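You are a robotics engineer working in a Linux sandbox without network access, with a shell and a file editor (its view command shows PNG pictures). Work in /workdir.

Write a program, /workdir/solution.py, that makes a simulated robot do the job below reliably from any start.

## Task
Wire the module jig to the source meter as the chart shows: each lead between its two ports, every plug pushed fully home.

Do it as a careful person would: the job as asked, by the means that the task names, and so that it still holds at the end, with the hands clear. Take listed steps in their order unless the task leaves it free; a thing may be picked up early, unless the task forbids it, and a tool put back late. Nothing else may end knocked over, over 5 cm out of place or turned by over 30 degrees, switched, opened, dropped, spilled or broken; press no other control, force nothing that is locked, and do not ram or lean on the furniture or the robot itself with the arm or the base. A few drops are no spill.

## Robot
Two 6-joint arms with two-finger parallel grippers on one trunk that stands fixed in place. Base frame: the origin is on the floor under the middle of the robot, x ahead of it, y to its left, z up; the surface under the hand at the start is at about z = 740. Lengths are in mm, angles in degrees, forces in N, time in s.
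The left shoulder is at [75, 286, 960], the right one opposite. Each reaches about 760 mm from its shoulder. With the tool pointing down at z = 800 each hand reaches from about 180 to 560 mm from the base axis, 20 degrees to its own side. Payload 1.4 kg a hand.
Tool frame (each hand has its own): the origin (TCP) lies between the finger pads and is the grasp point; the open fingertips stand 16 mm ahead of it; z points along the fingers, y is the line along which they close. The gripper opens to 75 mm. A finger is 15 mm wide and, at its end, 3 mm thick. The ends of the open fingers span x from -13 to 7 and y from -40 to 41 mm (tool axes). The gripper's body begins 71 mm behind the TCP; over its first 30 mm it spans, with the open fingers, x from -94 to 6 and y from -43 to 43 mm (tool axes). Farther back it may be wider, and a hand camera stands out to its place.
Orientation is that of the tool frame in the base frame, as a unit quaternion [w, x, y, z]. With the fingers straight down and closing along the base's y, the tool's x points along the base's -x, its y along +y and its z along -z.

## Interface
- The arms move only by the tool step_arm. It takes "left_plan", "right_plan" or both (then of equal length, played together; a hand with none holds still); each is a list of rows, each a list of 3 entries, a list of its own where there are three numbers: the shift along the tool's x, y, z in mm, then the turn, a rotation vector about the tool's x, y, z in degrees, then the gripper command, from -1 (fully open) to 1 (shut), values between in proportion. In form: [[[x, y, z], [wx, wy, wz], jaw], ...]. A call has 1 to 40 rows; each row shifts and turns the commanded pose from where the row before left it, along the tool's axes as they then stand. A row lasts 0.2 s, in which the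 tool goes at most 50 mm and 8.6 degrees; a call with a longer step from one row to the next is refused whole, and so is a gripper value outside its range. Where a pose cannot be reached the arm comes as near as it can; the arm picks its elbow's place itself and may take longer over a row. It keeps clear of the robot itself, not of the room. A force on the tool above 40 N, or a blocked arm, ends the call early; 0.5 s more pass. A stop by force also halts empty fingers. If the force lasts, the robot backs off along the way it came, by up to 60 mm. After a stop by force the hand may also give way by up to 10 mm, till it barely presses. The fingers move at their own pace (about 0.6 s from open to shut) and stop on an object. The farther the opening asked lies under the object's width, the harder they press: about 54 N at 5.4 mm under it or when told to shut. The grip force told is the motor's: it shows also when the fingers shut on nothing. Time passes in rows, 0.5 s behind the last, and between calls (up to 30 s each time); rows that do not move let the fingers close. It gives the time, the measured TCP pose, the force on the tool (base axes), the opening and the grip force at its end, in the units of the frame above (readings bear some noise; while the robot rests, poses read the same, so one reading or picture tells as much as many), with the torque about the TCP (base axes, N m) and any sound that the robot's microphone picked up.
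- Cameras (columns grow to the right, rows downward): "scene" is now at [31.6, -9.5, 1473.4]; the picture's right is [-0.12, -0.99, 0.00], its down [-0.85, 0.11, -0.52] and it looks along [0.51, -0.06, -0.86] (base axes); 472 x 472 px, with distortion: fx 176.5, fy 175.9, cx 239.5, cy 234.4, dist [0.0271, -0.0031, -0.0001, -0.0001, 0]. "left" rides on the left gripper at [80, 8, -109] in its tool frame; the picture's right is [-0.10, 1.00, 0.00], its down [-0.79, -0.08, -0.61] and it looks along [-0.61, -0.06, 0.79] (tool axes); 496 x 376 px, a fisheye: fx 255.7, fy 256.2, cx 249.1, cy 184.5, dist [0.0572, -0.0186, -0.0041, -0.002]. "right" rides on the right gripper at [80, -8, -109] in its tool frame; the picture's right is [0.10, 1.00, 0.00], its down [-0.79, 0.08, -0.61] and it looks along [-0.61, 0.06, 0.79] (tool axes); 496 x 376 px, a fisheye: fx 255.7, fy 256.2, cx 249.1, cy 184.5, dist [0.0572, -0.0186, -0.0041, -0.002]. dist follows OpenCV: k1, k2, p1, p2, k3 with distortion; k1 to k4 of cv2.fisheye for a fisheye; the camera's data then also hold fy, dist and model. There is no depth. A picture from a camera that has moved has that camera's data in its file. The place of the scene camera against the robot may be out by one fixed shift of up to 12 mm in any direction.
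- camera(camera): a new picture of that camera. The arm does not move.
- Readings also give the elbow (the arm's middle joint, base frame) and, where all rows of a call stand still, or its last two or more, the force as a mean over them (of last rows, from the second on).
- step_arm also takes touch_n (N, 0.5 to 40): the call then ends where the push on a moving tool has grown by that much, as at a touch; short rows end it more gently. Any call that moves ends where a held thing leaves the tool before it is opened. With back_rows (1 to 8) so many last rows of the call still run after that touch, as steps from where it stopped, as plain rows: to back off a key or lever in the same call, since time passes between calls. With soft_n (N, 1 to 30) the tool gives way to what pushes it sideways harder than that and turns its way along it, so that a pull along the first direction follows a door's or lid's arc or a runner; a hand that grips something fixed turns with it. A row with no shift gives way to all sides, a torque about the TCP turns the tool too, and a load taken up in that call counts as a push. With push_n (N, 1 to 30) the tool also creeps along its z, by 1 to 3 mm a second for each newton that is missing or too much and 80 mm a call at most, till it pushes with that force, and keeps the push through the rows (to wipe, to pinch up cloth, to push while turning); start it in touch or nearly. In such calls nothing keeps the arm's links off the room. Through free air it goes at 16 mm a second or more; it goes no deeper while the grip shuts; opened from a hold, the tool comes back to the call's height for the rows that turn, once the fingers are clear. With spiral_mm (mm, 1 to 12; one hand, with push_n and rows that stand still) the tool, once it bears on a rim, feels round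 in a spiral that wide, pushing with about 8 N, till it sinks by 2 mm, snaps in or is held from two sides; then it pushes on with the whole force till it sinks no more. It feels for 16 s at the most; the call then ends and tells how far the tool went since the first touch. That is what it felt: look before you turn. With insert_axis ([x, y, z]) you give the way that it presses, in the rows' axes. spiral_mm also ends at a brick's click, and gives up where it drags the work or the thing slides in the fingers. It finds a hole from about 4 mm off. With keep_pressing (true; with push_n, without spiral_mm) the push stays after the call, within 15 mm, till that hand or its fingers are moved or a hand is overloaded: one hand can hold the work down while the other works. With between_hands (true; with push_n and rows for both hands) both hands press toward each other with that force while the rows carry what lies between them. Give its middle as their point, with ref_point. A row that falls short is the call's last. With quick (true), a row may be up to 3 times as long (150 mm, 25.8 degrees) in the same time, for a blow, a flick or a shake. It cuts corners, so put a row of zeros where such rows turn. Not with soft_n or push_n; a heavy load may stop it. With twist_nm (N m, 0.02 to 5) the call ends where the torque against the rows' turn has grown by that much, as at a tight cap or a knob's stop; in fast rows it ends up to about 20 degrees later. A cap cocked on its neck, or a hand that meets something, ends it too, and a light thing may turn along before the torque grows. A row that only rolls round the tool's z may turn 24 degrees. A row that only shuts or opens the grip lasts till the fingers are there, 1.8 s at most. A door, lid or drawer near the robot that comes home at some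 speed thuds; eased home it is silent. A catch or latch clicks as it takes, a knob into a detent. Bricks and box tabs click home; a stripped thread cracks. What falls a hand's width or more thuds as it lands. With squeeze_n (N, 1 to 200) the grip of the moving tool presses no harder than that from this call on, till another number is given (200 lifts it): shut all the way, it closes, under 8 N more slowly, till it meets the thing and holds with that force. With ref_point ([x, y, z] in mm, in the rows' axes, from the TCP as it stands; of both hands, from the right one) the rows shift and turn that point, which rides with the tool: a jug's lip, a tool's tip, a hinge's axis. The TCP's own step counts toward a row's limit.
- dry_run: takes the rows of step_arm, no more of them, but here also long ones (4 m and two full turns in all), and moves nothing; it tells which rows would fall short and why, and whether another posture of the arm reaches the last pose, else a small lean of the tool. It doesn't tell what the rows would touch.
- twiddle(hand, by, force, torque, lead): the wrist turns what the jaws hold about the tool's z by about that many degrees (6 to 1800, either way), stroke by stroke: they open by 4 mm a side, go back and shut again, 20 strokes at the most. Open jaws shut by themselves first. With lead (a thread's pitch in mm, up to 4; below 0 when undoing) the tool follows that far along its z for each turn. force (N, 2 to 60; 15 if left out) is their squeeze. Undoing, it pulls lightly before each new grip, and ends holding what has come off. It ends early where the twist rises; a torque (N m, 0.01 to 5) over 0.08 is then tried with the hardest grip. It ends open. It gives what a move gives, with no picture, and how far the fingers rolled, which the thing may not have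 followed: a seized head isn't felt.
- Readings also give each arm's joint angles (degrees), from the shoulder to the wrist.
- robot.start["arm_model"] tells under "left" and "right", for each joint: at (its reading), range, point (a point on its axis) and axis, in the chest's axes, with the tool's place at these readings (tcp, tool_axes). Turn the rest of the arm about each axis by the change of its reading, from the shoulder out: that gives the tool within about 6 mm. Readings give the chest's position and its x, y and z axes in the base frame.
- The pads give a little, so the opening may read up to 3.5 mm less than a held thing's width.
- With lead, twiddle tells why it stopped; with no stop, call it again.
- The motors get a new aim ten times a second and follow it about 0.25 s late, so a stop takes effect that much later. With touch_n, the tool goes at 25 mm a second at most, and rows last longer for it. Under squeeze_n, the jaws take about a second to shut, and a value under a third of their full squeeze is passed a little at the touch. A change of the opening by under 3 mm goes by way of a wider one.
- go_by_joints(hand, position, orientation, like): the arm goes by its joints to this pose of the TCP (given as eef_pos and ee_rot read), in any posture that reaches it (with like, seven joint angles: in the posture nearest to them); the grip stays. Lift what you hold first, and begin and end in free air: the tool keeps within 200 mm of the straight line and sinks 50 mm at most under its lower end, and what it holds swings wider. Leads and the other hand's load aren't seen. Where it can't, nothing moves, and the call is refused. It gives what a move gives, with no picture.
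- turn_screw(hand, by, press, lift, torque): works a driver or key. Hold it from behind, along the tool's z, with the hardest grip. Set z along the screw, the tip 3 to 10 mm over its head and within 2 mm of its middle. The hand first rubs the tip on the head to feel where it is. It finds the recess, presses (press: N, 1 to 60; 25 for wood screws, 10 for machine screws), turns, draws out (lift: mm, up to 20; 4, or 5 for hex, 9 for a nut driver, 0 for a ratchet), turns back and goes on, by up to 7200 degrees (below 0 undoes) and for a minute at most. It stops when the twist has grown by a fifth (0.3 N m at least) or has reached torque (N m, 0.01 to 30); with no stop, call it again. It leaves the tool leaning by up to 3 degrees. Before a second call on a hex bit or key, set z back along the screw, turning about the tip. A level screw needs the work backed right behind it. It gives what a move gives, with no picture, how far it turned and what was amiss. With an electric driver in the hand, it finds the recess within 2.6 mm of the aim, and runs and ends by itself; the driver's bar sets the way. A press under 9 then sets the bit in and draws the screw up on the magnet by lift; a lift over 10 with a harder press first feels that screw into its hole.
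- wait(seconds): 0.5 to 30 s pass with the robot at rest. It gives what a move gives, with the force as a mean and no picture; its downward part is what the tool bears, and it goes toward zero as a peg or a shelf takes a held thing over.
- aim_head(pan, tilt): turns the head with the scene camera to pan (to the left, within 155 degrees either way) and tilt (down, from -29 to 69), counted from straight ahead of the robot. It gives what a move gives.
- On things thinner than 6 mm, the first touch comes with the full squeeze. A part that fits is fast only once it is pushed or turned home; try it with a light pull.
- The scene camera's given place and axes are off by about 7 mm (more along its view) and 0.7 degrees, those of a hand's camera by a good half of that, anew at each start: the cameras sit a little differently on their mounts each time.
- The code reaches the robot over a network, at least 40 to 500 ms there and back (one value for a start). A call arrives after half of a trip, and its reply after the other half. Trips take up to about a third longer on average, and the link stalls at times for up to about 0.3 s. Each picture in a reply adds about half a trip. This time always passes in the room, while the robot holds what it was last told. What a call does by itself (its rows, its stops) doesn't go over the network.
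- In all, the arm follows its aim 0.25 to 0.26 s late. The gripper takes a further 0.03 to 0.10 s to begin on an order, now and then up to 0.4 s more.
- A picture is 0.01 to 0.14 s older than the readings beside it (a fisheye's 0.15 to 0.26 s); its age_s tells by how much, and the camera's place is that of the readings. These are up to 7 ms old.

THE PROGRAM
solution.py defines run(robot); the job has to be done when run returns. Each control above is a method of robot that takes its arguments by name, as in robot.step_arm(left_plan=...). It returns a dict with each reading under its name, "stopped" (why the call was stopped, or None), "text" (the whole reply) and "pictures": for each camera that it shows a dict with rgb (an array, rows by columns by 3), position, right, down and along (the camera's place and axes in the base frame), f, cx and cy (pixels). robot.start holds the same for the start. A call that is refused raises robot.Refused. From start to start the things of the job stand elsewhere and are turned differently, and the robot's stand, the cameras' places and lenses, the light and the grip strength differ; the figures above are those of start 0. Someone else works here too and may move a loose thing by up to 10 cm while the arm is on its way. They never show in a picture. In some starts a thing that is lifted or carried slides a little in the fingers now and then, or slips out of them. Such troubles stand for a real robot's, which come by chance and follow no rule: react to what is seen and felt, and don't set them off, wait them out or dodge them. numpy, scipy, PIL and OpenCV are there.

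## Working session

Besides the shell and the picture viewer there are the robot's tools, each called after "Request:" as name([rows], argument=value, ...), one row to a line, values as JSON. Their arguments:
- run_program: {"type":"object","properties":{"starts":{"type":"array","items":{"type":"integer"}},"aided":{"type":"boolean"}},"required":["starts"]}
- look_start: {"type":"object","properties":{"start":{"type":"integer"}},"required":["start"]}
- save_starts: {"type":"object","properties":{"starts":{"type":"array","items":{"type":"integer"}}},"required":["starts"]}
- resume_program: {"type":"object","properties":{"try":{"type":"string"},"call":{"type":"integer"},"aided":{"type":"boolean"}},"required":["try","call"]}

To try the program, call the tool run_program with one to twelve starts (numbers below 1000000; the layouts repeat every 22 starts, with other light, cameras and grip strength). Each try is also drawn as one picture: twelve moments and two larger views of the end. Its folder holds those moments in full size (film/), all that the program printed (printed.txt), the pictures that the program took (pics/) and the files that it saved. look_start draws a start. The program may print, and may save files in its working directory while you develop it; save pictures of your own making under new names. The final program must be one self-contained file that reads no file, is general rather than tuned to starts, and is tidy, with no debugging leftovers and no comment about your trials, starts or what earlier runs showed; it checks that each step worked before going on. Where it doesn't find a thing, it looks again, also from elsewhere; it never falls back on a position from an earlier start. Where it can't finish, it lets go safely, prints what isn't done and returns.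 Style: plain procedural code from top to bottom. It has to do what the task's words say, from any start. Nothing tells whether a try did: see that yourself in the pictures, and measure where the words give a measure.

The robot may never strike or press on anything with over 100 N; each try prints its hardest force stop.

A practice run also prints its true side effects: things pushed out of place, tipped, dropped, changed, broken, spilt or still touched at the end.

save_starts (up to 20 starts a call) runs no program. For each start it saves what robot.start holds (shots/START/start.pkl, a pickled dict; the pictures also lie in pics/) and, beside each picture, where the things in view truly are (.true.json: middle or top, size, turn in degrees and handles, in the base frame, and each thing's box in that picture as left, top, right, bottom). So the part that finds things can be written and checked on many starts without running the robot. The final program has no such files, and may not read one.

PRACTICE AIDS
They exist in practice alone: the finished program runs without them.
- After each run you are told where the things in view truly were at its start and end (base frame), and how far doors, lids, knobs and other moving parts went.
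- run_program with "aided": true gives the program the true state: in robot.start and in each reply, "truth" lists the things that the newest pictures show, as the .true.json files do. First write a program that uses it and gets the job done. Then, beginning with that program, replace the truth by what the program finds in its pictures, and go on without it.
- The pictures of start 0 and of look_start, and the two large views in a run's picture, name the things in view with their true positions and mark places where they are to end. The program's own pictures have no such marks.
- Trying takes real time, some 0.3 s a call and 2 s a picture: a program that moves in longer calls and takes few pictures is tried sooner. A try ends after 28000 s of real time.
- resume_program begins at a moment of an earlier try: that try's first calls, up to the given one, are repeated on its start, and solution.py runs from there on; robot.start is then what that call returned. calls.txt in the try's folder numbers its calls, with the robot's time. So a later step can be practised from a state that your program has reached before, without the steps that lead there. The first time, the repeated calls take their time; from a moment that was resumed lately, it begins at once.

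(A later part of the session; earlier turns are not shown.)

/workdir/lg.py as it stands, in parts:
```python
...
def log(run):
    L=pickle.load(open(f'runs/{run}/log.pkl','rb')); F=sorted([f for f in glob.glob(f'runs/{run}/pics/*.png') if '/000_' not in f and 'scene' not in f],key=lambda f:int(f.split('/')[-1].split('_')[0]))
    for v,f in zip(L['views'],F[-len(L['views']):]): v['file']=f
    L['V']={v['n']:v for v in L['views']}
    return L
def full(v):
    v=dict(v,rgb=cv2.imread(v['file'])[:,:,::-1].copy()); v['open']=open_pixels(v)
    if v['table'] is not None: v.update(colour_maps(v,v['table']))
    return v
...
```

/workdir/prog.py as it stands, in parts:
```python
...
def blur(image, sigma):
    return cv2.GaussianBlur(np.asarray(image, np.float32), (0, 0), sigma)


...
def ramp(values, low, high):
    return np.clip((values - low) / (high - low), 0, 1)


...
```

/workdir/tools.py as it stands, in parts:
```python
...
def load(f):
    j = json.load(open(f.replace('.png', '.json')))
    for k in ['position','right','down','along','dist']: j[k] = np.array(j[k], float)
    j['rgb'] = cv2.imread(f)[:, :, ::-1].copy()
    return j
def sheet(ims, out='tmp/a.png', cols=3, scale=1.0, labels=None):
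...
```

```bash
cd /workdir && cat src/e_task.py trace_tail.py lg.py tools.py
```

```text
from d_chart import *
# ---------------------------------------------------------------- surveying the table

BOX = (0, -112, -56), (135, 112, 27)
BENCH_X, BENCH_Y = (-275, 60), 330          # the bench, from a box: along its x, and outward


def seated(arm, colour, depth=18.):
    """Pose of a plug whose pin is that deep in its socket."""
    return chain(arm['box'], (SOCKETS[arm['ports'][colour]] + [depth - 34, 0, 0], np.eye(3)))


def lookout(arm, variant=0):
    x, y, z, yaw, pitch = ((-200, 45, 175, 0, 10), (-150, 110, 130, -12, 4), (-150, 10, 130, 12, 4))[variant % 3]
    side = SIDE[arm['hand']]
    return chain(arm['box'], ([x, y * side, z], tool_turn(yaw * side, pitch)))


def rise(arm, height=880):
    pose = tool_pose(arm)
    return shifted(pose, UP * max(height - pose[0][2], 0))


def go_to_lookout(arm, variant=0):
    goal = lookout(arm, variant)
    if np.linalg.norm(tool_pose(arm)[0] - goal[0]) > 15:
        if tool_pose(arm)[0][2] < 840:
            move(arm, rise(arm, 850), exact=False)
        move(arm, rise(arm), goal, opening=0)


def learn_table_colour(arm):
    go_to_lookout(arm)
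    view = look(arm)
    spots = from_frame(arm['box'], grid(np.arange(-200, -40, 5), np.arange(-150, 150, 5), [TABLE_Z - SOCKET_Z]))
    arm['table'] = np.median(sample(view['rgb'], project(view, spots)).reshape(-1, 3), 0)


def look_at_table(arm, arms):
    """A view in which the boxes and the plugs in them are masked."""
    view = look(arm)
    solids = [from_frame(a['box'], block((BOX[0][0], y, BOX[0][2]), (BOX[1][0], y + 28, BOX[1][2])))
              for a in arms for y in range(-112, 112, 28)]
    solids += [from_frame(seated(a, c), PLUG_SOLIDS[0]) for a in arms for c in a['filled']]
    solids = [s for s in solids if into_frame(view['camera'], s)[:, 2].min() > 0]
    view['open'] &= grow(cover(view, solids), 3) == 0
    return view


def survey(arms, variant=0):
    """Looks at the table from both hands and gives the loose plugs, each with the arm whose box it is for."""
    seen = {colour: [] for colour in COLOURS}
    for arm in arms:
        go_to_lookout(arm, variant)
    for arm in arms:
        view = arm['overview'] = look_at_table(arm, arms)
        x, y, side = *arm['box'][0][:2], SIDE[arm['hand']]
        for colour in COLOURS:
            if any(colour not in a['filled'] for a in arms):
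                for score, place in find_plugs(view, colour, x + np.array(BENCH_X),
                                               sorted([y - 230 * side, y + BENCH_Y * side])):
                    if score > .55:
                        seen[colour].append((score - abs(place[1] - view['camera'][0][1]) / 1500, place))
    plugs = []
    for colour in COLOURS:
        waiting, places = [a for a in arms if colour not in a['filled']], []
        for _, place in sorted(seen[colour], key=lambda s: -s[0]):
            if len(places) < len(waiting) and all(np.linalg.norm(place[:2] - p[:2]) > 30 for p in places):
                places.append(place)
        places.sort(key=lambda p: -p[1])
        if len(places) == 1:
            waiting.sort(key=lambda a: abs(a['box'][0][1] - places[0][1]))
        plugs += [{'colour': colour, 'arm': a, 'place': p} for a, p in zip(waiting, places)]
    return plugs


# ---------------------------------------------------------------- picking up

GRIP_X = -8.        # where along the plug the fingertips stand, so that they clear the box when it is home
GRASPS = sorted(({'yaw': yaw, 'pitch': pitch, 'roll': roll, 'opening': 26 + .3 * abs(yaw),
                  'cost': abs(yaw) + 1.3 * (32 - pitch) + abs(roll)}
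                 for yaw in (0, 10, -10, 20, -20, 30, -30) for pitch in (32, 26, 20, 14)
                 for roll in (0, 8, -8, 16, -16, 24, -24)), key=lambda g: g['cost'])


def gripper_points(opening):
    fingers = [np.linspace(s[:4], s[4:], 6).reshape(-1, 3) for s in finger_solids(opening)]
    sides = [np.linspace(f[1::4], f[3::4], 7).reshape(-1, 3) for f in fingers]
    body = grid(np.linspace(-94, 14, 10), [-46, 0, 46], [-110, -62]).reshape(-1, 3)
    camera = grid([62, 80, 98], [-24, -8, 8, 24], [-130, -110, -92]).reshape(-1, 3)
    return np.vstack(fingers + sides + [body, camera])


def obstacles(arms, extra=()):
    """Blocks that the gripper keeps off, as (frame, low corner, high corner)."""
    blocks = [(a['box'], *BOX) for a in arms] + [(arms[0]['box'], (-900, BENCH_Y - 10, -900), (900, 900, 900))]
    filled = [(a, c) for a in arms for c in a['filled']] + list(extra)
    return blocks + [(seated(a, c), (-42, -7, -8), (16, 7, 7)) for a, c in filled]


def clearance(pose, opening, blocks):
    points, least = from_frame(pose, gripper_points(opening)), np.inf
    for frame, low, high in blocks:
        local = into_frame(frame, points)
        least = min(least, np.linalg.norm(local - np.clip(local, low, high), axis=1).min())
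    return least


def grasp_pose(place, grasp, height=0.):
    """Tool pose over a lying plug, the lower fingertip that high above the plug's underside."""
    turn = tool_turn(place[3] + grasp['yaw'], grasp['pitch'], grasp['roll'])
    lowest = (block((-5, -12, 16), (5, 12, 16)) @ turn[2]).min()
    position = from_frame(lying(place), [grasp.get('along', GRIP_X), 0, 0]) - turn @ (FINGERTIP - [0, 0, 1])
    return np.r_[position[:2], place[2] - 7 + height - lowest], turn


def choose_grasp(arm, place, blocks, grasps=GRASPS):
    for grasp in grasps:
        poses = [grasp_pose(place, grasp, height) for height in (0, 25, 50)]
        if all(clearance(p, grasp['opening'], blocks) > 6 for p in poses) and reachable(arm, poses[0]):
            return grasp
    return None


def in_hand(hold):
    """Pose of a held plug in the tool frame, from its place beside the fingertips and its pitch."""
    turn = tool_turn(0, hold[3]).T
    return FINGERTIP + turn @ hold[:3], turn


def measure_hold(view, colour, hold, spread):
    def pose_of(values):
        return chain(view['tool'], in_hand(values))

    found = fit_edges([view], colour, pose_of, fit_area(view, colour, pose_of, hold, spread), hold, spread)
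    return found, match(view, colour, pose_of(found))


def pick_up(arm, arms, colour, place, grasp):
    """Steers the fingers onto a lying plug by sight and lifts it. Gives how it is held, or None."""
    hover = grasp_pose(place, grasp, 60)
    if not move(arm, rise(arm), shifted(hover, 50 * UP), hover, opening=grasp['opening']):
        return None
    views = [look_at_table(arm, arms)]
    spread = (25, 25, 1.5, 10)
    place = fit_edges(views, colour, lying, fit_area(views[0], colour, lying, place, spread), place, spread)
    if match(views[0], colour, lying(place)) < .55 or not move(arm, grasp_pose(place, grasp, 20)):
        return None
    views.append(look_at_table(arm, arms))
    place = fit_edges(views[1:], colour, lying, fit_area(views[1], colour, lying, place, (8, 8, .2, 2)), place, spread)
    place = fit_edges(views, colour, lying, place, place, (8, 8, 3, 5))
    goal = fit_edges(views[1:], colour, lying, place, place, (5, 5, .05, 1))
    for attempt in range(3):
        pose = grasp_pose(goal, grasp, -1.5)
        via = [shifted(tool_pose(arm), 4 * UP)] if attempt else []
        if not move(arm, *via, shifted(pose, (5 if attempt else 18) * UP), pose, speed=6):
            return None
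        view = look_at_table(arm, arms)
        goal = fit_edges([view], colour, lying, fit_area(view, colour, lying, goal, (8, 8, .2, 5)), goal, (8, 8, .5, 5))
        miss = (grasp_pose(goal, grasp)[0] - view['tool'][0]) @ lying(goal)[1]
        if abs(miss[0]) < 3 and abs(miss[1]) < 4:
            break
    grip(arm, 0)
    tool = tool_pose(arm)
    pitch = np.degrees(np.arctan2(-tool[1][2, 0], -tool[1][2, 2]))
    if not 11.5 < width(arm) < 15.5 or not move(arm, shifted(tool, 35 * UP), speed=15, exact=False):
        return None
    hold, score = measure_hold(look(arm), colour, np.array([miss[0] - GRIP_X, 0, 4.3 + min(miss[2], 0), pitch]), (5, .5, 1, 2))
    return hold if score > .5 and width(arm) > 11 else None


def let_go(arm):
    grip(arm, 26)
    pose = tool_pose(arm)
    move(arm, shifted(pose, 30 * UP + 8 * pose[1][:, 0]), speed=12, exact=False)


# ---------------------------------------------------------------- plugging in

def detail(face, valid):
    """The fine contrast of a picture of a box's face."""
    logs, weight = np.log(face + 8), valid.astype(np.float32)
    return np.clip(blur(logs, 1) - blur(logs * weight, 6) / (blur(weight, 6) + 1e-3), -.25, .25) * weight


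def socket_drift(arm, view, colour, hold):
    """How far the face, around the socket, appears from where the arm's readings put it (box frame), or None."""
    plugs = [chain(view['tool'], in_hand(hold))] + [seated(arm, c) for c in arm['filled']]
    hidden = grow(~view['open'] | cover(view, [from_frame(p, s) for p in plugs for s in PLUG_SOLIDS]), 2)
    pixels = project(view, from_frame(arm['box'], grid([0], FACE_YS, FACE_ZS)))
    near = np.exp(-((grid(FACE_YS, FACE_ZS) - SOCKETS[arm['ports'][colour], 1:]) ** 2).sum(-1) / (2 * 45 ** 2))
    valid = sample(1 - hidden, pixels) > .9
    seen = detail(sample(view['rgb'].min(2), pixels), valid)
    known = np.pad(detail(arm['face'], arm['face'] > 0), 20)
    weight = (near * valid).astype(np.float32)
    score = cv2.matchTemplate(known, seen * weight, cv2.TM_CCORR) / np.sqrt(
        abs(cv2.matchTemplate(known ** 2, weight, cv2.TM_CCORR)) * (seen ** 2 * weight).sum() + 1e-6)
    cell = np.unravel_index(score.argmax(), score.shape)
    return np.r_[0, (20 - np.array(cell)) / 2] if score.max() > .35 else None


def plug_in(arm, colour, hold):
    """Brings the held plug to its socket and pushes it home. Gives whether it snapped in."""
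    axes, drift = arm['box'][1], np.zeros(3)

    def tool_at(depth, aside=(0, 0, 0)):
        return chain(shifted(seated(arm, colour, depth), axes @ (drift + aside)), invert(in_hand(hold)))

    def pin():
        tip = from_frame(chain(tool_pose(arm), in_hand(hold)), [34, 0, 0])
        return into_frame(arm['box'], tip) - SOCKETS[arm['ports'][colour]] - drift

    def push(depth, forces):
        return follow(arm, [push_command(arm, tool_at(depth, aside), f * axes[:, 0]) for f in forces])

    if not move(arm, rise(arm, 850), shifted(tool_at(-45), 45 * UP), shifted(tool_at(-26), 25 * UP), tool_at(-22)):
        return False
    for aside in np.array([[0, 0, 0], [0, 0, 2.5], [0, 0, -2.5], [0, 2.5, 0], [0, -2.5, 0], [0, 0, 5], [0, 0, -5]]):
        for depth in (-10, -3):
            view = look(arm)
            found = socket_drift(arm, view, colour, hold)
            drift = drift if found is None else found
            if not move(arm, tool_at(depth, aside)) or width(arm) < 11:
                return False
        for _ in range(3):
            if np.linalg.norm((pin() - aside)[1:]) > 1.2 and pin()[0] < 0:
                move(arm, tool_at(-2, aside))
        push(3, (.5, 1, 2, 3, 3))
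        if pin()[0] > 2:
            push(10, (3, 5, 7, 8, 8))
        if pin()[0] > 6:
            for force in (18, 24):
                push(18, (8, 11, 14, 16, force, force, force, force, 12, 6, 2, 0))
                if 'snap' in arm['reply']['text']:
                    return True
            return False
        if not move(arm, tool_at(-16)):
            return False
    return False


def run(robot):
    arms = [new_arm(robot, hand) for hand in HANDS]
    for arm in arms:
        move(arm, (np.array([280, 290 * SIDE[arm['hand']], 990]), tool_turn(0, 10)), exact=False)
    for arm in arms:
        if not (calibrate_camera(arm) and calibrate_arm(arm)):
            print('Not done: calibration')
            return
        learn_table_colour(arm)
        arm['filled'] = []
    arms[0]['ports'] = dict(zip(COLOURS, range(5)))
    arms[1]['ports'] = dict(zip(COLOURS, (1, 0, 3, 4, 2)))
    failures = {}
    for turn in range(ROUNDS):
        plugs, options = survey(arms), []
        for plug in plugs:
            arm, colour, place = plug['arm'], plug['colour'], plug['place']
            grasp = choose_grasp(arm, place, obstacles(arms))
            drag = sum(max(np.linalg.norm(p['place'][:2] - seated(arm, colour, -30)[0][:2]) - 440, 0)
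                       for p in plugs if p is not plug and p['colour'] == colour)
            if grasp:
                options.append((3 * drag - place[0] + 150 * failures.get((arm['hand'], colour), 0), plug, grasp))
        if not options:
            break
        _, plug, grasp = min(options, key=lambda o: o[0])
        arm, colour = plug['arm'], plug['colour']
        hold = pick_up(arm, arms, colour, plug['place'], grasp)
        if hold is not None and plug_in(arm, colour, hold):
            arm['filled'].append(colour)
        else:
            failures[arm['hand'], colour] = failures.get((arm['hand'], colour), 0) + 1
        let_go(arm)
        look(arm)

ROUNDS = 4
import pickle as _pk, re as _re, traceback as _tb
np.set_printoptions(precision=1,suppress=True,linewidth=220)
_L={'calls':[],'n':0,'truth':None,'views':[],'d':0,'ev':[],'t':0}
def _s(x):
    if isinstance(x,np.ndarray): return '['+' '.join('%.1f'%v for v in x.ravel())+']' if x.size<12 else '..'
    if isinstance(x,(float,np.floating)): return '%.2f'%x
    if isinstance(x,dict): return x['hand'][0].upper() if 'hand' in x else '#%s'%x.get('n') if 'rgb' in x else '{'+' '.join(_s(v) for v in x.values())+'}'
    if isinstance(x,(list,tuple)): return '('+' '.join(_s(v) for v in x)+')'
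    return '' if callable(x) else str(x)
def _p(*a): print('%d '%_L['n']+' '*_L['d']+' '.join(_s(x) for x in a))
def _true(colour,near):
    T=_L['truth'] or []; P=[t for t in T if t['name']==colour+' plug']; K=[t['corners'] for t in T if t['name']==colour+' lead']
    if not P: return None
    t=min(P,key=lambda t:np.linalg.norm(np.array(t['centre'])-near[:3])); c=np.array(t['centre'],float); y=0
    if K: K=np.array(K[0]); y=heading(c-K[np.argmin(abs(np.linalg.norm((K-c)[:,:2],axis=1)-31))])
    return np.r_[c,y,t['tilt']]
class _R:
    def __init__(s,r): s.r=r; s.start=r.start; s.Refused=r.Refused
    def __getattr__(s,name):
        def f(**k):
            o=getattr(s.r,name)(**k); _L['n']+=1; _L['t']=o.get('time',_L['t'])
            if name=='camera': _L['truth']=o.get('truth')
            _L['calls'].append((name,k,dict(o,pictures={c:{a:b for a,b in p.items() if a!='rgb'} for c,p in o['pictures'].items()})))
            x=[l for l in o['text'].split('\n') if _re.search('heard|leant|short|slid|slip',l)]
            if name!='camera' and (o['stopped'] or x): _p('!!',str(o['stopped'])[:160],str(x)[:160])
            return o
        return f
def _wrap(name,post=None,pre=False):
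    if name not in globals(): return
    f=globals()[name]
    def g(*a,**k):
        if pre: _p(name,*[x for x in a if not isinstance(x,list)],'t=%d'%_L['t'])
        _L['d']+=pre; o=f(*a,**k); _L['d']-=pre
        if post: post(o,*a)
        else: _p(name,'->',o)
        return o
    globals()[name]=g
def _look(v,arm):
    v['n']=_L['n']; _L['views'].append({k:x for k,x in v.items() if k not in COLOURS+('rgb','open')}|{'hand':arm['hand'],'table':arm.get('table'),'truth':_L['truth']})
    _L.setdefault('arms',{})[arm['hand']]={k:x for k,x in arm.items() if k not in('robot','overview','reply')}
def _edges(o,views,colour,pose_of,*a):
    if _L['d']:
        P=pose_of(o); _L['ev'].append((views[-1]['n'],colour,P)); t=_true(colour,P[0])
        _p('fit',len(views),o,match(views[-1],colour,P),*([] if t is None else ['err',(P[0]-t[:3])@euler(heading(P[1][:,0])),'tilt',int(t[4])]),'tipz',from_frame(views[-1]['tool'],[5,0,16])[2])
def _follow(o,arm,cmds,*a):
    if _L.get('in'): _p('  tool',into_frame(arm['box'],tool_pose(arm)[0]),np.degrees(rotvec(tool_pose(arm)[1]@tool_turn(0,32).T)),width(arm),np.array(arm['reply'][arm['hand']+'_force']))
_wrap('look',_look); _wrap('fit_edges',_edges); _wrap('socket_drift')
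_wrap('grip',lambda o,arm,w:_p('grip',w,width(arm),arm['reply'][arm['hand']+'_finger_force']))
_wrap('calibrate_camera',lambda o,arm:_p('cam',o,arm['mount'][0]))
_wrap('fit_arm_and_box',lambda o,arm,v:_p('cal',len(v),np.degrees(arm['offsets']),arm['box'][0],heading(arm['box'][1][:,0]),np.array([np.linalg.norm(project(posed(arm,w),from_frame(arm['box'],SOCKETS))-w['row'],axis=1).max() for w in v])) if len(v)>5 else 0)
_wrap('survey',lambda o,*a:_p('survey',*['%s-%s%s'%(p['arm']['hand'][0],p['colour'][:3],str(p['place'][[0,1,3]].round().astype(int).tolist()).replace(' ','')) for p in o]))
_wrap('follow',_follow)
for _n in ('pick_up','plug_in','put_down','drag_by_cable'): _wrap(_n,pre=True)
_pi=plug_in
def plug_in(*a):
    _L['in']=_L.get('verbose',1); o=_pi(*a); _L['in']=0; return o
_run=run
def run(robot):
    try: _run(_R(robot))
    except Exception: print(_tb.format_exc())
    _pk.dump(dict(_L,start=robot.start),open('log.pkl','wb')); print(' '*2500)
import pickle,glob,sys
from prog import *
from tools import sheet
np.set_printoptions(precision=1,suppress=True,linewidth=220)
def log(run):
    L=pickle.load(open(f'runs/{run}/log.pkl','rb')); F=sorted([f for f in glob.glob(f'runs/{run}/pics/*.png') if '/000_' not in f and 'scene' not in f],key=lambda f:int(f.split('/')[-1].split('_')[0]))
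    for v,f in zip(L['views'],F[-len(L['views']):]): v['file']=f
    L['V']={v['n']:v for v in L['views']}
    return L
def full(v):
    v=dict(v,rgb=cv2.imread(v['file'])[:,:,::-1].copy()); v['open']=open_pixels(v)
    if v['table'] is not None: v.update(colour_maps(v,v['table']))
    return v
def outline(im,v,plug,col=(255,0,255),k=1):
    for s in PLUG_SOLIDS:
        cv2.polylines(im,[cv2.convexHull(np.round(((project(v,from_frame(plug,s))+.5)*k-.5)*16).astype(np.int32))],True,col,1,cv2.LINE_AA,4)
def crop(v,plugs=(),k=2,box=(150,270,190,310)):
    im=cv2.resize(v['rgb'],None,fx=k,fy=k,interpolation=cv2.INTER_CUBIC)
    for P,c in zip(plugs,[(255,0,255),(0,255,255)]*9): outline(im,v,P,c,k=k)
    return im[::-1,::-1][int(box[0]*k):int(box[1]*k),int(box[2]*k):int(box[3]*k)]
if __name__=='__main__':
    L=log(sys.argv[1]); mode=sys.argv[2]; ims=[]; ns=[min(L['V'],key=lambda m:abs(m-int(n))) for n in sys.argv[3:]]
    for n in ns:
        v=full(L['V'][n]); P=[e[2] for e in L['ev'] if e[0]==n][-1:]
        ims.append(crop(v,P,2.5) if mode=='c' else crop(v,P,1,(100,376,0,496)))
    sheet(ims,cols=5 if mode=='c' else 3,labels=ns)
import cv2, numpy as np, json, glob, sys, os
def load(f):
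    j = json.load(open(f.replace('.png', '.json')))
    for k in ['position','right','down','along','dist']: j[k] = np.array(j[k], float)
    j['rgb'] = cv2.imread(f)[:, :, ::-1].copy()
    return j
def sheet(ims, out='tmp/a.png', cols=3, scale=1.0, labels=None):
    L = []
    for i, im in enumerate(ims):
        lab = labels[i] if labels else ''
        if isinstance(im, str):
            lab = lab or os.path.basename(im)[:-4]
            a = cv2.imread(im)
            if 'scene' not in im and 'film' not in im: a = a[::-1, ::-1]
        else: a = im[:, :, ::-1] if im.ndim == 3 else cv2.cvtColor(im, cv2.COLOR_GRAY2BGR)
        a = cv2.resize(np.ascontiguousarray(a), None, fx=scale, fy=scale, interpolation=cv2.INTER_CUBIC)
        cv2.putText(a, str(lab), (3, 14), 0, .5, (0, 0, 0), 3); cv2.putText(a, str(lab), (3, 14), 0, .5, (0, 255, 255), 1)
        L.append(a)
    h = max(a.shape[0] for a in L); w = max(a.shape[1] for a in L)
    rows = (len(L) + cols - 1) // cols
    S = np.zeros((rows * h, min(cols,len(L)) * w, 3), np.uint8)
    for i, a in enumerate(L): S[i // cols * h:i // cols * h + a.shape[0], i % cols * w:i % cols * w + a.shape[1]] = a
    cv2.imwrite(out, S)
if __name__ == '__main__':
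    sheet(sys.argv[3:], cols=int(sys.argv[1]), scale=float(sys.argv[2]))
```

```bash
cd /workdir && ls shots shots/0 shots/0/pics runs runs/013* | head -90; python - <<'E'
import json
j=json.load(open('/workdir/shots/0/pics/000_scene.true.json'))
print(type(j))
for t in (j if isinstance(j,list) else j['things']): print(str(t)[:300])
E
```

```text
runs:
002_start1
003_start0
004_start0
004_start1
005_start0
006_start0
007_start0
008_start0
009_start0
010_start0
011_start0
011_start1
011_start10
011_start13
011_start19
011_start3
012_start0
012_start19
013_start1
013_start10

runs/013_start1:
calls.txt
film
film.png
log.pkl
pics
printed.txt
solution.py

runs/013_start10:
calls.txt
film
film.png
log.pkl
pics
printed.txt
solution.py

shots:
0
1
10
11
12
13
14
15
16
17
18
19
2
3
4
5
6
7
8
9

shots/0:
pics
start.pkl

shots/0/pics:
000_left.json
000_left.png
000_left.true.json
000_right.json
000_right.png
000_right.true.json
000_scene.json
000_scene.png
000_scene.true.json
<class 'dict'>
{'name': 'red lead', 'centre': [473.0, -157.0, 743.0], 'corners': [[450.0, -385.0, 747.0], [495.0, 71.0, 747.0], [495.0, 71.0, 747.0], [450.0, -385.0, 747.0]], 'top_z': 747.0, 'box': [214, 228, 306, 232]}
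{'name': 'red plug', 'centre': [498.0, 102.0, 747.0], 'size': [14.0, 14.0, 66.0], 'yaw': -99.0, 'tilt': 90, 'foot_top_z': [740.0, 754.0]}
{'name': 'red plug', 'centre': [447.0, -416.0, 747.0], 'size': [14.0, 14.0, 66.0], 'yaw': 83.0, 'tilt': 90, 'foot_top_z': [740.0, 754.0], 'box': [305, 227, 320, 230]}
{'name': 'yellow lead', 'centre': [356.0, 18.0, 743.0], 'corners': [[327.0, -204.0, 747.0], [359.0, 242.0, 747.0], [359.0, 242.0, 747.0], [327.0, -204.0, 747.0]], 'top_z': 747.0, 'box': [177, 251, 276, 261]}
{'name': 'yellow plug', 'centre': [359.0, 273.0, 747.0], 'size': [14.0, 14.0, 66.0], 'yaw': -89.0, 'tilt': 90, 'foot_top_z': [740.0, 754.0], 'box': [161, 259, 177, 263]}
{'name': 'yellow plug', 'centre': [332.0, -235.0, 747.0], 'size': [14.0, 14.0, 66.0], 'yaw': 120.0, 'tilt': 90, 'foot_top_z': [740.0, 754.0], 'box': [276, 252, 289, 257]}
{'name': 'blue lead', 'centre': [471.0, -37.0, 743.0], 'corners': [[445.0, -264.0, 747.0], [500.0, 191.0, 747.0], [500.0, 191.0, 747.0], [445.0, -264.0, 747.0]], 'top_z': 747.0, 'box': [213, 232, 283, 234]}
{'name': 'blue plug', 'centre': [504.0, 221.0, 747.0], 'size': [14.0, 14.0, 66.0], 'yaw': -118.0, 'tilt': 90, 'foot_top_z': [740.0, 754.0]}
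{'name': 'blue plug', 'centre': [441.0, -295.0, 747.0], 'size': [14.0, 14.0, 66.0], 'yaw': 83.0, 'tilt': 90, 'foot_top_z': [740.0, 754.0]}
{'name': 'black lead', 'centre': [342.0, -78.0, 743.0], 'corners': [[360.0, -298.0, 747.0], [360.0, -298.0, 747.0], [322.0, 144.0, 747.0], [322.0, 144.0, 747.0]], 'top_z': 747.0, 'box': [199, 246, 294, 266]}
{'name': 'black plug', 'centre': [324.0, 175.0, 747.0], 'size': [14.0, 14.0, 66.0], 'yaw': -108.0, 'tilt': 90, 'foot_top_z': [740.0, 754.0], 'box': [184, 265, 199, 268]}
{'name': 'black plug', 'centre': [353.0, -328.0, 747.0], 'size': [14.0, 14.0, 66.0], 'yaw': 44.0, 'tilt': 90, 'foot_top_z': [740.0, 754.0], 'box': [294, 245, 309, 250]}
{'name': 'green lead', 'centre': [507.0, 55.0, 743.0], 'corners': [[497.0, -174.0, 747.0], [516.0, 284.0, 747.0], [516.0, 284.0, 747.0], [497.0, -174.0, 747.0]], 'top_z': 747.0, 'box': [170, 226, 257, 232]}
{'name': 'green plug', 'centre': [518.0, 315.0, 747.0], 'size': [14.0, 14.0, 66.0], 'yaw': -84.0, 'tilt': 90, 'foot_top_z': [740.0, 754.0], 'box': [155, 230, 170, 234]}
{'name': 'green plug', 'centre': [496.0, -205.0, 747.0], 'size': [14.0, 14.0, 66.0], 'yaw': 88.0, 'tilt': 90, 'foot_top_z': [740.0, 754.0], 'box': [264, 223, 275, 227]}
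```

View /workdir/start0/pics/000_scene.png

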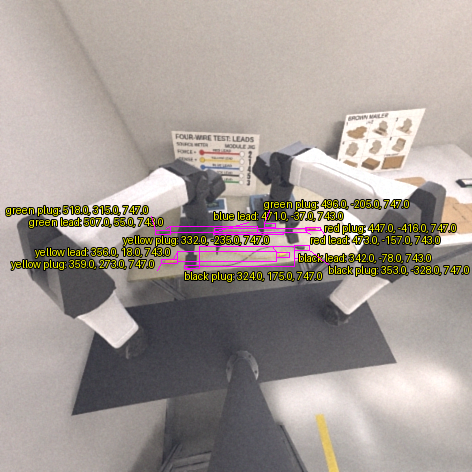

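```bash
cd /workdir && cat > lay.py <<'E'
import json,glob,numpy as np,cv2
def layout(s):
    T={}
    for f in glob.glob(f'shots/{s}/pics/*.true.json'):
        for t in json.load(open(f))['things']: T[t['name'],tuple(t.get('centre',t.get('top',[0])))]=t
    return list(T.values())
if __name__=='__main__':
    C={'red':(0,0,255),'yellow':(0,190,220),'blue':(255,80,0),'black':(0,0,0),'green':(0,160,0)}
    S=np.full((5*190,4*400,3),255,np.uint8)
    for s in range(20):
        im=S[s//4*190:s//4*190+190,s%4*400:s%4*400+400]; cv2.rectangle(im,(0,0),(399,189),(128,128,128))
        P=lambda p:(int(200-p[1]*.4),int(185-(p[0]-200)*.4))
        L=layout(s); others=[(t['name'],t.get('centre')) for t in L if 'plug' not in t['name'] and 'lead' not in t['name'].split()[-1:]]
        print(s,others)
        for t in L:
            c=t['name'].split()[0]
            if t['name'].endswith(' lead'): pass
            if t['name'].endswith('plug'): cv2.circle(im,P(t['centre']),4,C[c],-1)
        for c in C:
            p=[t['centre'] for t in L if t['name']==c+' plug']
            if len(p)==2: cv2.line(im,P(p[0]),P(p[1]),C[c],1,cv2.LINE_AA)
        for x in (491,541): cv2.line(im,P((x,500)),P((x,-500)),(200,200,200))
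        cv2.putText(im,str(s),(3,14),0,.5,(0,0,0))
    cv2.imwrite('tmp/a.png',S)
E
python lay.py
```

```text
0 []
1 []
2 []
3 []
4 []
5 []
6 []
7 []
8 []
9 []
10 []
11 []
12 []
13 []
14 []
15 []
16 []
17 []
18 []
19 []
```

View /workdir/tmp/a.png

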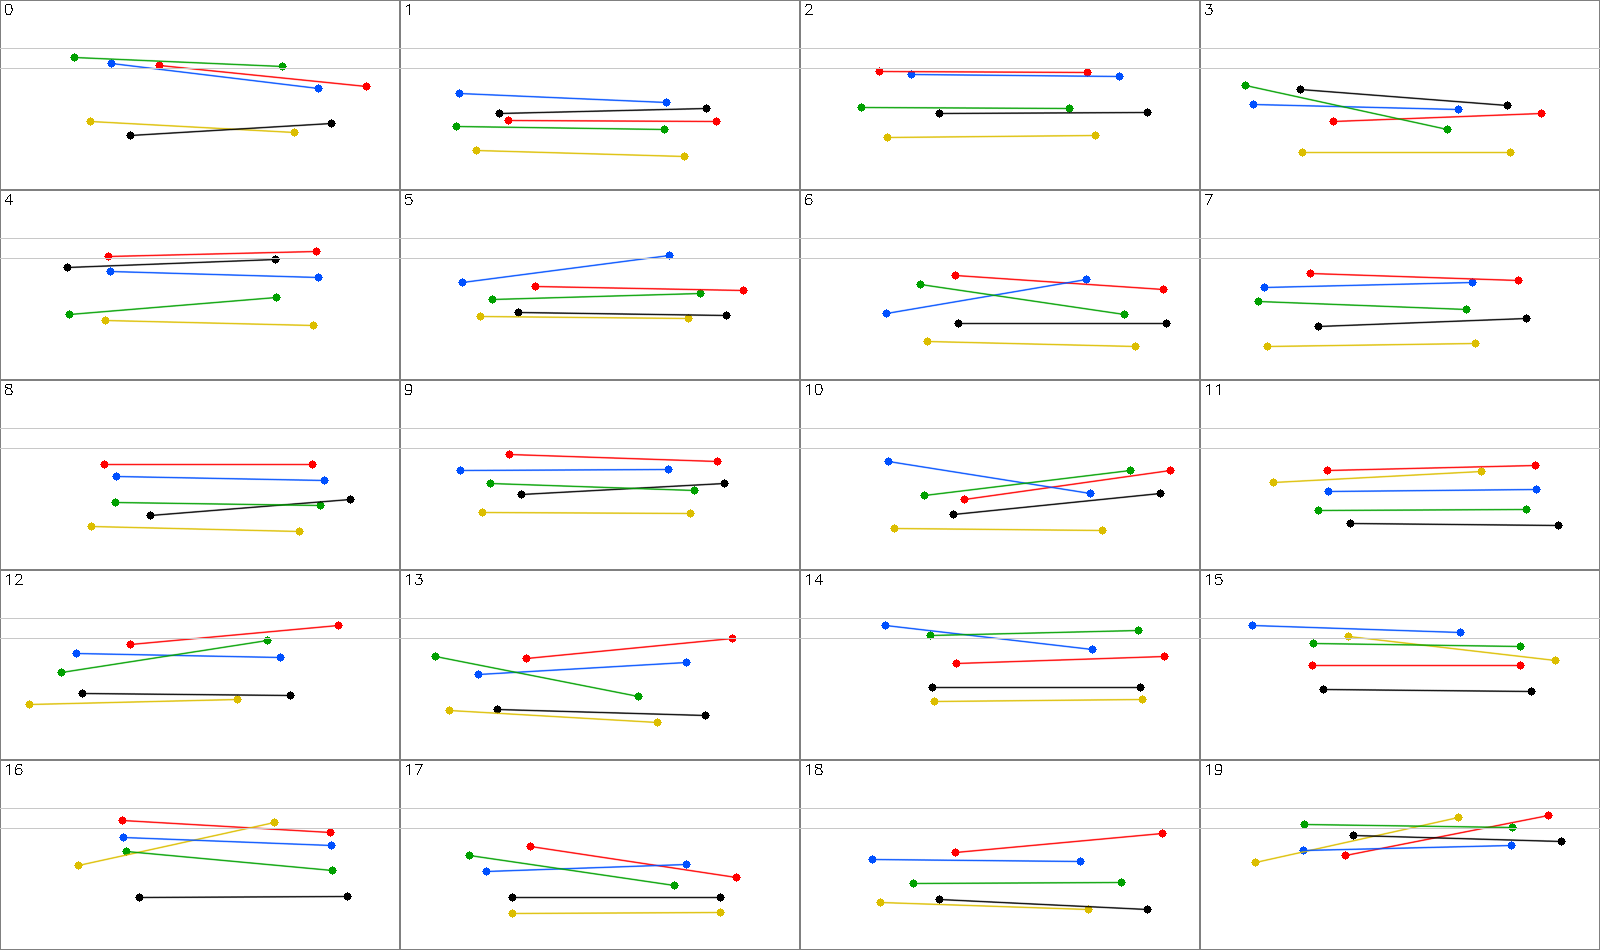

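View /workdir/runs/013_start1/film.png

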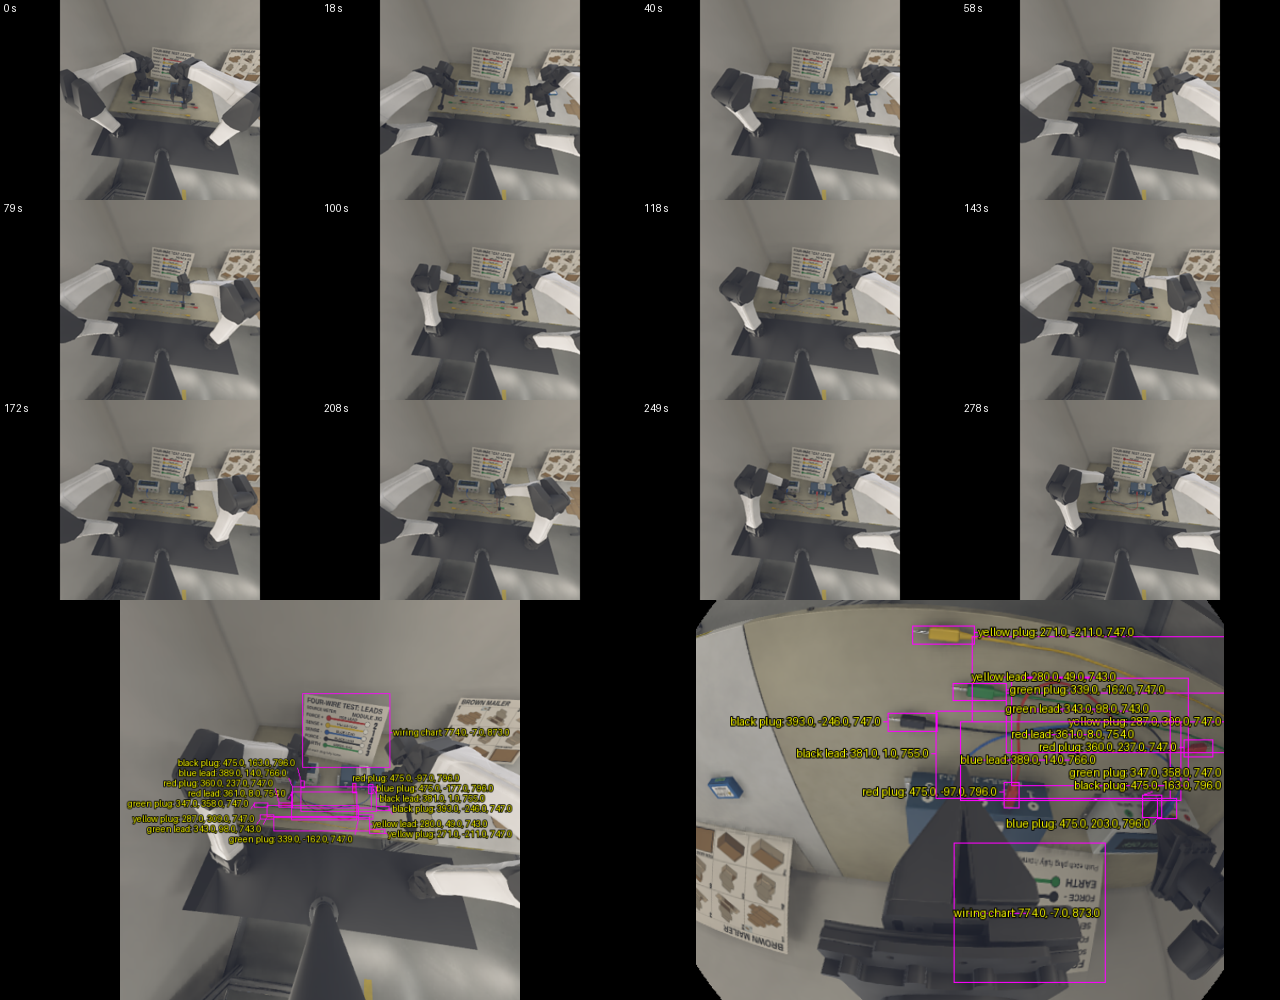

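```bash
cd /workdir && cut -c1-170 runs/013_start1/printed.txt | head -150
```

```text
6 cam True [86.3 10.2 -111.3]
18 cal 6 [-0.0 0.2 -0.1 1.7 0.0 1.7] [482.5 201.5 795.6] -0.29 [0.7 1.1 0.6 0.9 0.5 0.4]
20 cal 7 [-0.0 0.2 -0.1 1.5 0.1 1.8] [483.2 201.6 795.6] -0.09 [0.9 1.0 0.7 1.0 0.6 0.5 0.7]
26 cam True [78.4 -8.1 -105.8]
38 cal 6 [0.0 0.1 0.3 4.8 0.0 3.0] [468.5 -134.3 796.1] -0.11 [0.4 0.4 1.2 0.7 0.7 0.5]
40 cal 7 [-0.0 -0.0 0.5 4.8 0.0 2.9] [467.9 -134.5 795.9] 0.04 [0.3 0.4 1.0 0.8 0.8 0.6 0.5]
44 survey l-red[347,227,91] r-red[336,-286,270] l-yel[274,306,87] r-yel[248,-207,269] l-blu[413,348,88] r-blu[383,-163,267] l-bla[363,248,105] r-bla[217,193,91] l-gre[332
44 pick_up L blue [413.3 347.9 747.0 88.5] {0 32 0 26.00 0.00} t=84
46  fit 1 [424.2 349.7 746.7 88.8] 0.95 err [-2.4 5.7 -0.3] tilt 90 tipz 800.61
48  fit 1 [424.4 350.5 746.3 89.2] 0.94 err [-1.6 5.6 -0.7] tilt 90 tipz 760.70
48  fit 2 [424.4 350.4 746.3 89.1] 0.94 err [-1.7 5.6 -0.7] tilt 90 tipz 760.70
48  fit 1 [424.4 350.6 746.3 89.2] 0.94 err [-1.5 5.5 -0.7] tilt 90 tipz 760.70
50  fit 1 [424.1 350.9 746.2 89.0] 0.87 err [-1.2 5.9 -0.8] tilt 90 tipz 740.39
51  grip 0 13.50 49.90
53  fit 1 [8.5 -0.1 3.3 32.0] 0.77 err [0.2 5.7 0.1] tilt 90 tipz 774.17
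53 pick_up -> [8.5 -0.1 3.3 32.0]
53 plug_in L blue [8.5 -0.1 3.3 32.0] t=103
54    tool [-73.3 4.0 8.5] [-0.1 0.3 0.1] 13.50 [0.2 -0.6 2.0]
55  socket_drift -> [0.0 2.5 0.0]
56    tool [-61.5 3.2 9.1] [-0.1 0.3 -0.2] 13.50 [-3.7 0.5 -0.2]
57  socket_drift -> [0.0 -0.5 0.0]
58    tool [-54.5 1.3 9.5] [0.1 0.4 0.1] 13.50 [-2.2 1.3 1.0]
59    tool [-52.2 -0.2 11.3] [0.1 -0.2 -0.4] 13.50 [-0.1 -0.4 -1.4]
60    tool [-45.4 -0.8 10.5] [0.4 -0.4 -0.2] 13.50 [-5.6 2.1 -0.5]
61    tool [-35.3 0.2 10.3] [0.1 -1.2 0.3] 13.50 [-8.8 1.4 -2.6]
62  !! None ['heard: snap']
62    tool [-30.8 -1.2 9.6] [-0.1 -0.6 0.3] 13.50 [-0.5 0.0 -0.6]
62 plug_in -> True
63 grip 26 26.50 0.00
69 survey l-red[354,227,92] r-red[329,-286,270] l-yel[280,306,88] r-yel[243,-208,268] r-blu[375,-161,250] l-bla[370,249,105] r-bla[360,-261,267] l-gre[339,356,89] r-gre[3
69 pick_up R blue [375.1 -160.9 747.0 249.6] {30 26 0 35.00 37.80} t=134
71  fit 1 [384.4 -160.7 746.8 250.7] 0.96 err [5.3 -22.1 -0.2] tilt 90 tipz 801.19
73  fit 1 [384.9 -162.7 746.3 251.0] 0.95 err [6.9 -21.0 -0.7] tilt 90 tipz 761.00
73  fit 2 [384.2 -160.1 747.9 250.9] 0.94 err [4.7 -22.5 0.9] tilt 90 tipz 761.00
73  fit 1 [384.4 -160.7 747.9 251.2] 0.94 err [5.1 -22.2 0.9] tilt 90 tipz 761.00
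75  fit 1 [383.9 -159.6 747.3 250.8] 0.92 err [4.4 -22.9 0.3] tilt 90 tipz 740.64
76  grip 0 13.50 50.50
78  fit 1 [16.6 -0.5 4.1 25.8] 0.88 err [-8.1 -22.5 2.7] tilt 92 tipz 783.37
78 pick_up -> [16.6 -0.5 4.1 25.8]
78 plug_in R blue [16.6 -0.5 4.1 25.8] t=152
79    tool [-81.7 -39.0 11.0] [0.1 6.3 0.4] 13.50 [-0.4 0.5 1.8]
80  socket_drift -> [0.0 -0.5 -0.5]
81    tool [-68.8 -38.4 9.6] [0.3 6.5 0.7] 13.50 [-3.3 -0.2 0.3]
82  socket_drift -> [0.0 -0.5 -0.5]
83    tool [-61.1 -39.7 10.4] [-0.2 6.1 0.3] 13.50 [-2.8 -1.3 0.1]
84    tool [-53.2 -40.2 10.7] [-0.4 5.9 -0.1] 13.50 [-5.3 -0.6 0.1]
85    tool [-45.0 -41.0 11.4] [-0.5 5.4 -0.4] 13.50 [-11.5 -2.0 0.1]
86  !! None ['heard: snap']
86    tool [-40.9 -39.5 11.2] [-0.4 6.1 -0.1] 13.50 [-2.3 0.0 3.1]
86 plug_in -> True
87 grip 26 26.50 0.00
93 survey l-red[347,228,91] r-red[337,-286,270] l-yel[274,306,87] r-yel[249,-207,269] l-bla[218,482,456] r-bla[362,253,106] l-gre[332,354,88] r-gre[317,-157,270]
93 pick_up R red [336.5 -286.1 747.0 270.1] {0 32 0 26.00 0.00} t=181
95  fit 1 [335.5 -289.2 747.7 269.2] 0.96 err [-0.5 -23.5 0.7] tilt 90 tipz 800.16
97  fit 1 [335.5 -289.5 747.6 269.3] 0.92 err [-0.2 -23.5 0.6] tilt 90 tipz 760.92
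97  fit 2 [335.5 -289.1 747.9 269.3] 0.92 err [-0.6 -23.5 0.9] tilt 90 tipz 760.92
97  fit 1 [335.5 -289.2 747.9 269.3] 0.92 err [-0.6 -23.5 0.9] tilt 90 tipz 760.92
99  fit 1 [335.5 -288.8 747.9 269.5] 0.73 err [-1.0 -23.5 0.9] tilt 90 tipz 741.60
100  grip 0 13.50 49.50
102  fit 1 [7.5 -0.0 3.5 31.6] 0.68 err [-0.8 -22.4 2.4] tilt 90 tipz 778.13
102 pick_up -> [7.5 -0.0 3.5 31.6]
102 plug_in R red [7.5 -0.0 3.5 31.6] t=199
103    tool [-72.5 37.8 11.0] [-0.2 0.8 0.2] 13.50 [0.4 0.6 1.9]
104  socket_drift -> [0.0 -2.5 -0.5]
105    tool [-59.1 39.5 11.6] [0.3 0.4 0.5] 13.50 [-3.2 -2.5 0.4]
106  socket_drift -> [0.0 0.0 -0.5]
107    tool [-54.1 39.7 10.8] [0.3 0.4 -0.1] 13.50 [-3.0 -2.2 0.1]
108    tool [-53.0 39.3 10.8] [-0.1 0.4 0.4] 13.50 [-3.8 -2.7 0.4]
109    tool [-50.7 41.2 12.2] [0.4 0.0 -0.0] 13.50 [-2.0 -1.4 1.7]
110    tool [-51.9 40.1 11.4] [-0.0 0.3 0.4] 13.50 [-1.6 -1.2 1.2]
111    tool [-47.9 41.2 10.9] [-0.3 0.2 0.4] 13.50 [-7.7 -2.8 1.2]
112    tool [-35.3 39.4 10.4] [-0.0 -0.6 -0.6] 13.50 [-8.9 -1.4 -0.8]
113  !! None ['heard: snap']
113    tool [-31.2 41.3 9.4] [-0.1 -0.1 -0.2] 13.50 [-1.8 0.1 2.5]
113 plug_in -> True
114 grip 26 26.50 0.00
120 survey l-red[345,233,107] l-yel[272,306,87] r-yel[248,-207,269] l-bla[360,254,106] r-bla[508,-12,185] l-gre[330,355,88] r-gre[316,-157,270]
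120 pick_up L black [359.6 254.2 747.0 105.6] {-10 26 0 29.00 17.80} t=234
122  fit 1 [371.4 253.5 746.9 106.4] 0.84 err [-1.4 7.3 -0.1] tilt 90 tipz 799.46
124  fit 1 [371.4 253.3 747.5 107.1] 0.81 err [-1.6 7.4 0.5] tilt 90 tipz 759.88
124  fit 2 [371.4 253.0 747.6 106.7] 0.81 err [-2.0 7.5 0.6] tilt 90 tipz 759.88
124  fit 1 [371.4 253.1 747.6 107.0] 0.81 err [-1.8 7.4 0.6] tilt 90 tipz 759.88
126  fit 1 [372.0 250.9 747.3 106.8] 0.82 err [-4.1 7.5 0.3] tilt 90 tipz 753.23
127  grip 0 13.20 49.90
129  fit 1 [8.0 -0.3 -8.5 26.6] 0.89 err [-0.5 6.0 0.3] tilt 90 tipz 787.52
129 pick_up -> [8.0 -0.3 -8.5 26.6]
129 plug_in L black [8.0 -0.3 -8.5 26.6] t=252
130    tool [-70.6 -36.1 22.3] [-0.2 5.6 0.3] 13.20 [-0.1 -0.4 1.5]
131  socket_drift -> [0.0 2.0 0.5]
132    tool [-61.1 -35.8 22.1] [-0.1 6.0 -0.1] 13.20 [-3.4 0.4 0.9]
133  socket_drift -> [0.0 -0.5 0.5]
134    tool [-52.8 -39.0 22.3] [0.1 5.7 0.1] 13.20 [-2.6 2.0 -0.6]
135    tool [-50.6 -40.8 22.7] [-0.0 5.5 -0.4] 13.20 [-3.2 1.5 0.2]
136    tool [-45.7 -42.1 23.2] [0.0 5.0 -0.3] 13.20 [-3.7 1.4 0.6]
137    tool [-34.1 -41.5 22.4] [-0.3 4.0 0.4] 13.20 [-11.2 1.7 -1.5]
138  !! None ['heard: snap']
138    tool [-29.3 -41.7 22.9] [-0.1 4.7 -0.1] 13.20 [-0.1 0.0 -1.7]
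138 plug_in -> True
139 grip 26 26.20 0.10
                                                                                                                                                                          
```

```bash
cd /workdir && cat > t10.py <<'E'
from lg import *
ims=[]
for run,ns in (('013_start1',(43,44,119,120)),('013_start10',(43,44))):
    L=log(run)
    for n in ns:
        v=full(L['V'][min(L['V'],key=lambda m:abs(m-n))])
        logs=np.log(blur(v['rgb'],1.)+4)-np.log(v['table']+4); light=logs[...,:2].mean(-1)
        ch=np.stack([logs[...,0]-logs[...,1],light-logs[...,2]],-1)
        bare=ramp(np.linalg.norm(ch,axis=-1),.16,.08)
        ims+= [v['rgb'][::-1,::-1][100:],(np.stack([v['black'],bare,v['open']*.5],-1)*255).astype(np.uint8)[::-1,::-1][100:]]
        print(v['table'])
sheet(ims,cols=4,scale=.8)
E
python t10.py
```

```text
[124.5 120.5 106.6]
[123.  119.6 105.3]
[124.5 120.5 106.6]
[123.  119.6 105.3]
[139.1 127.  109.2]
[118.3 113.  103. ]
```

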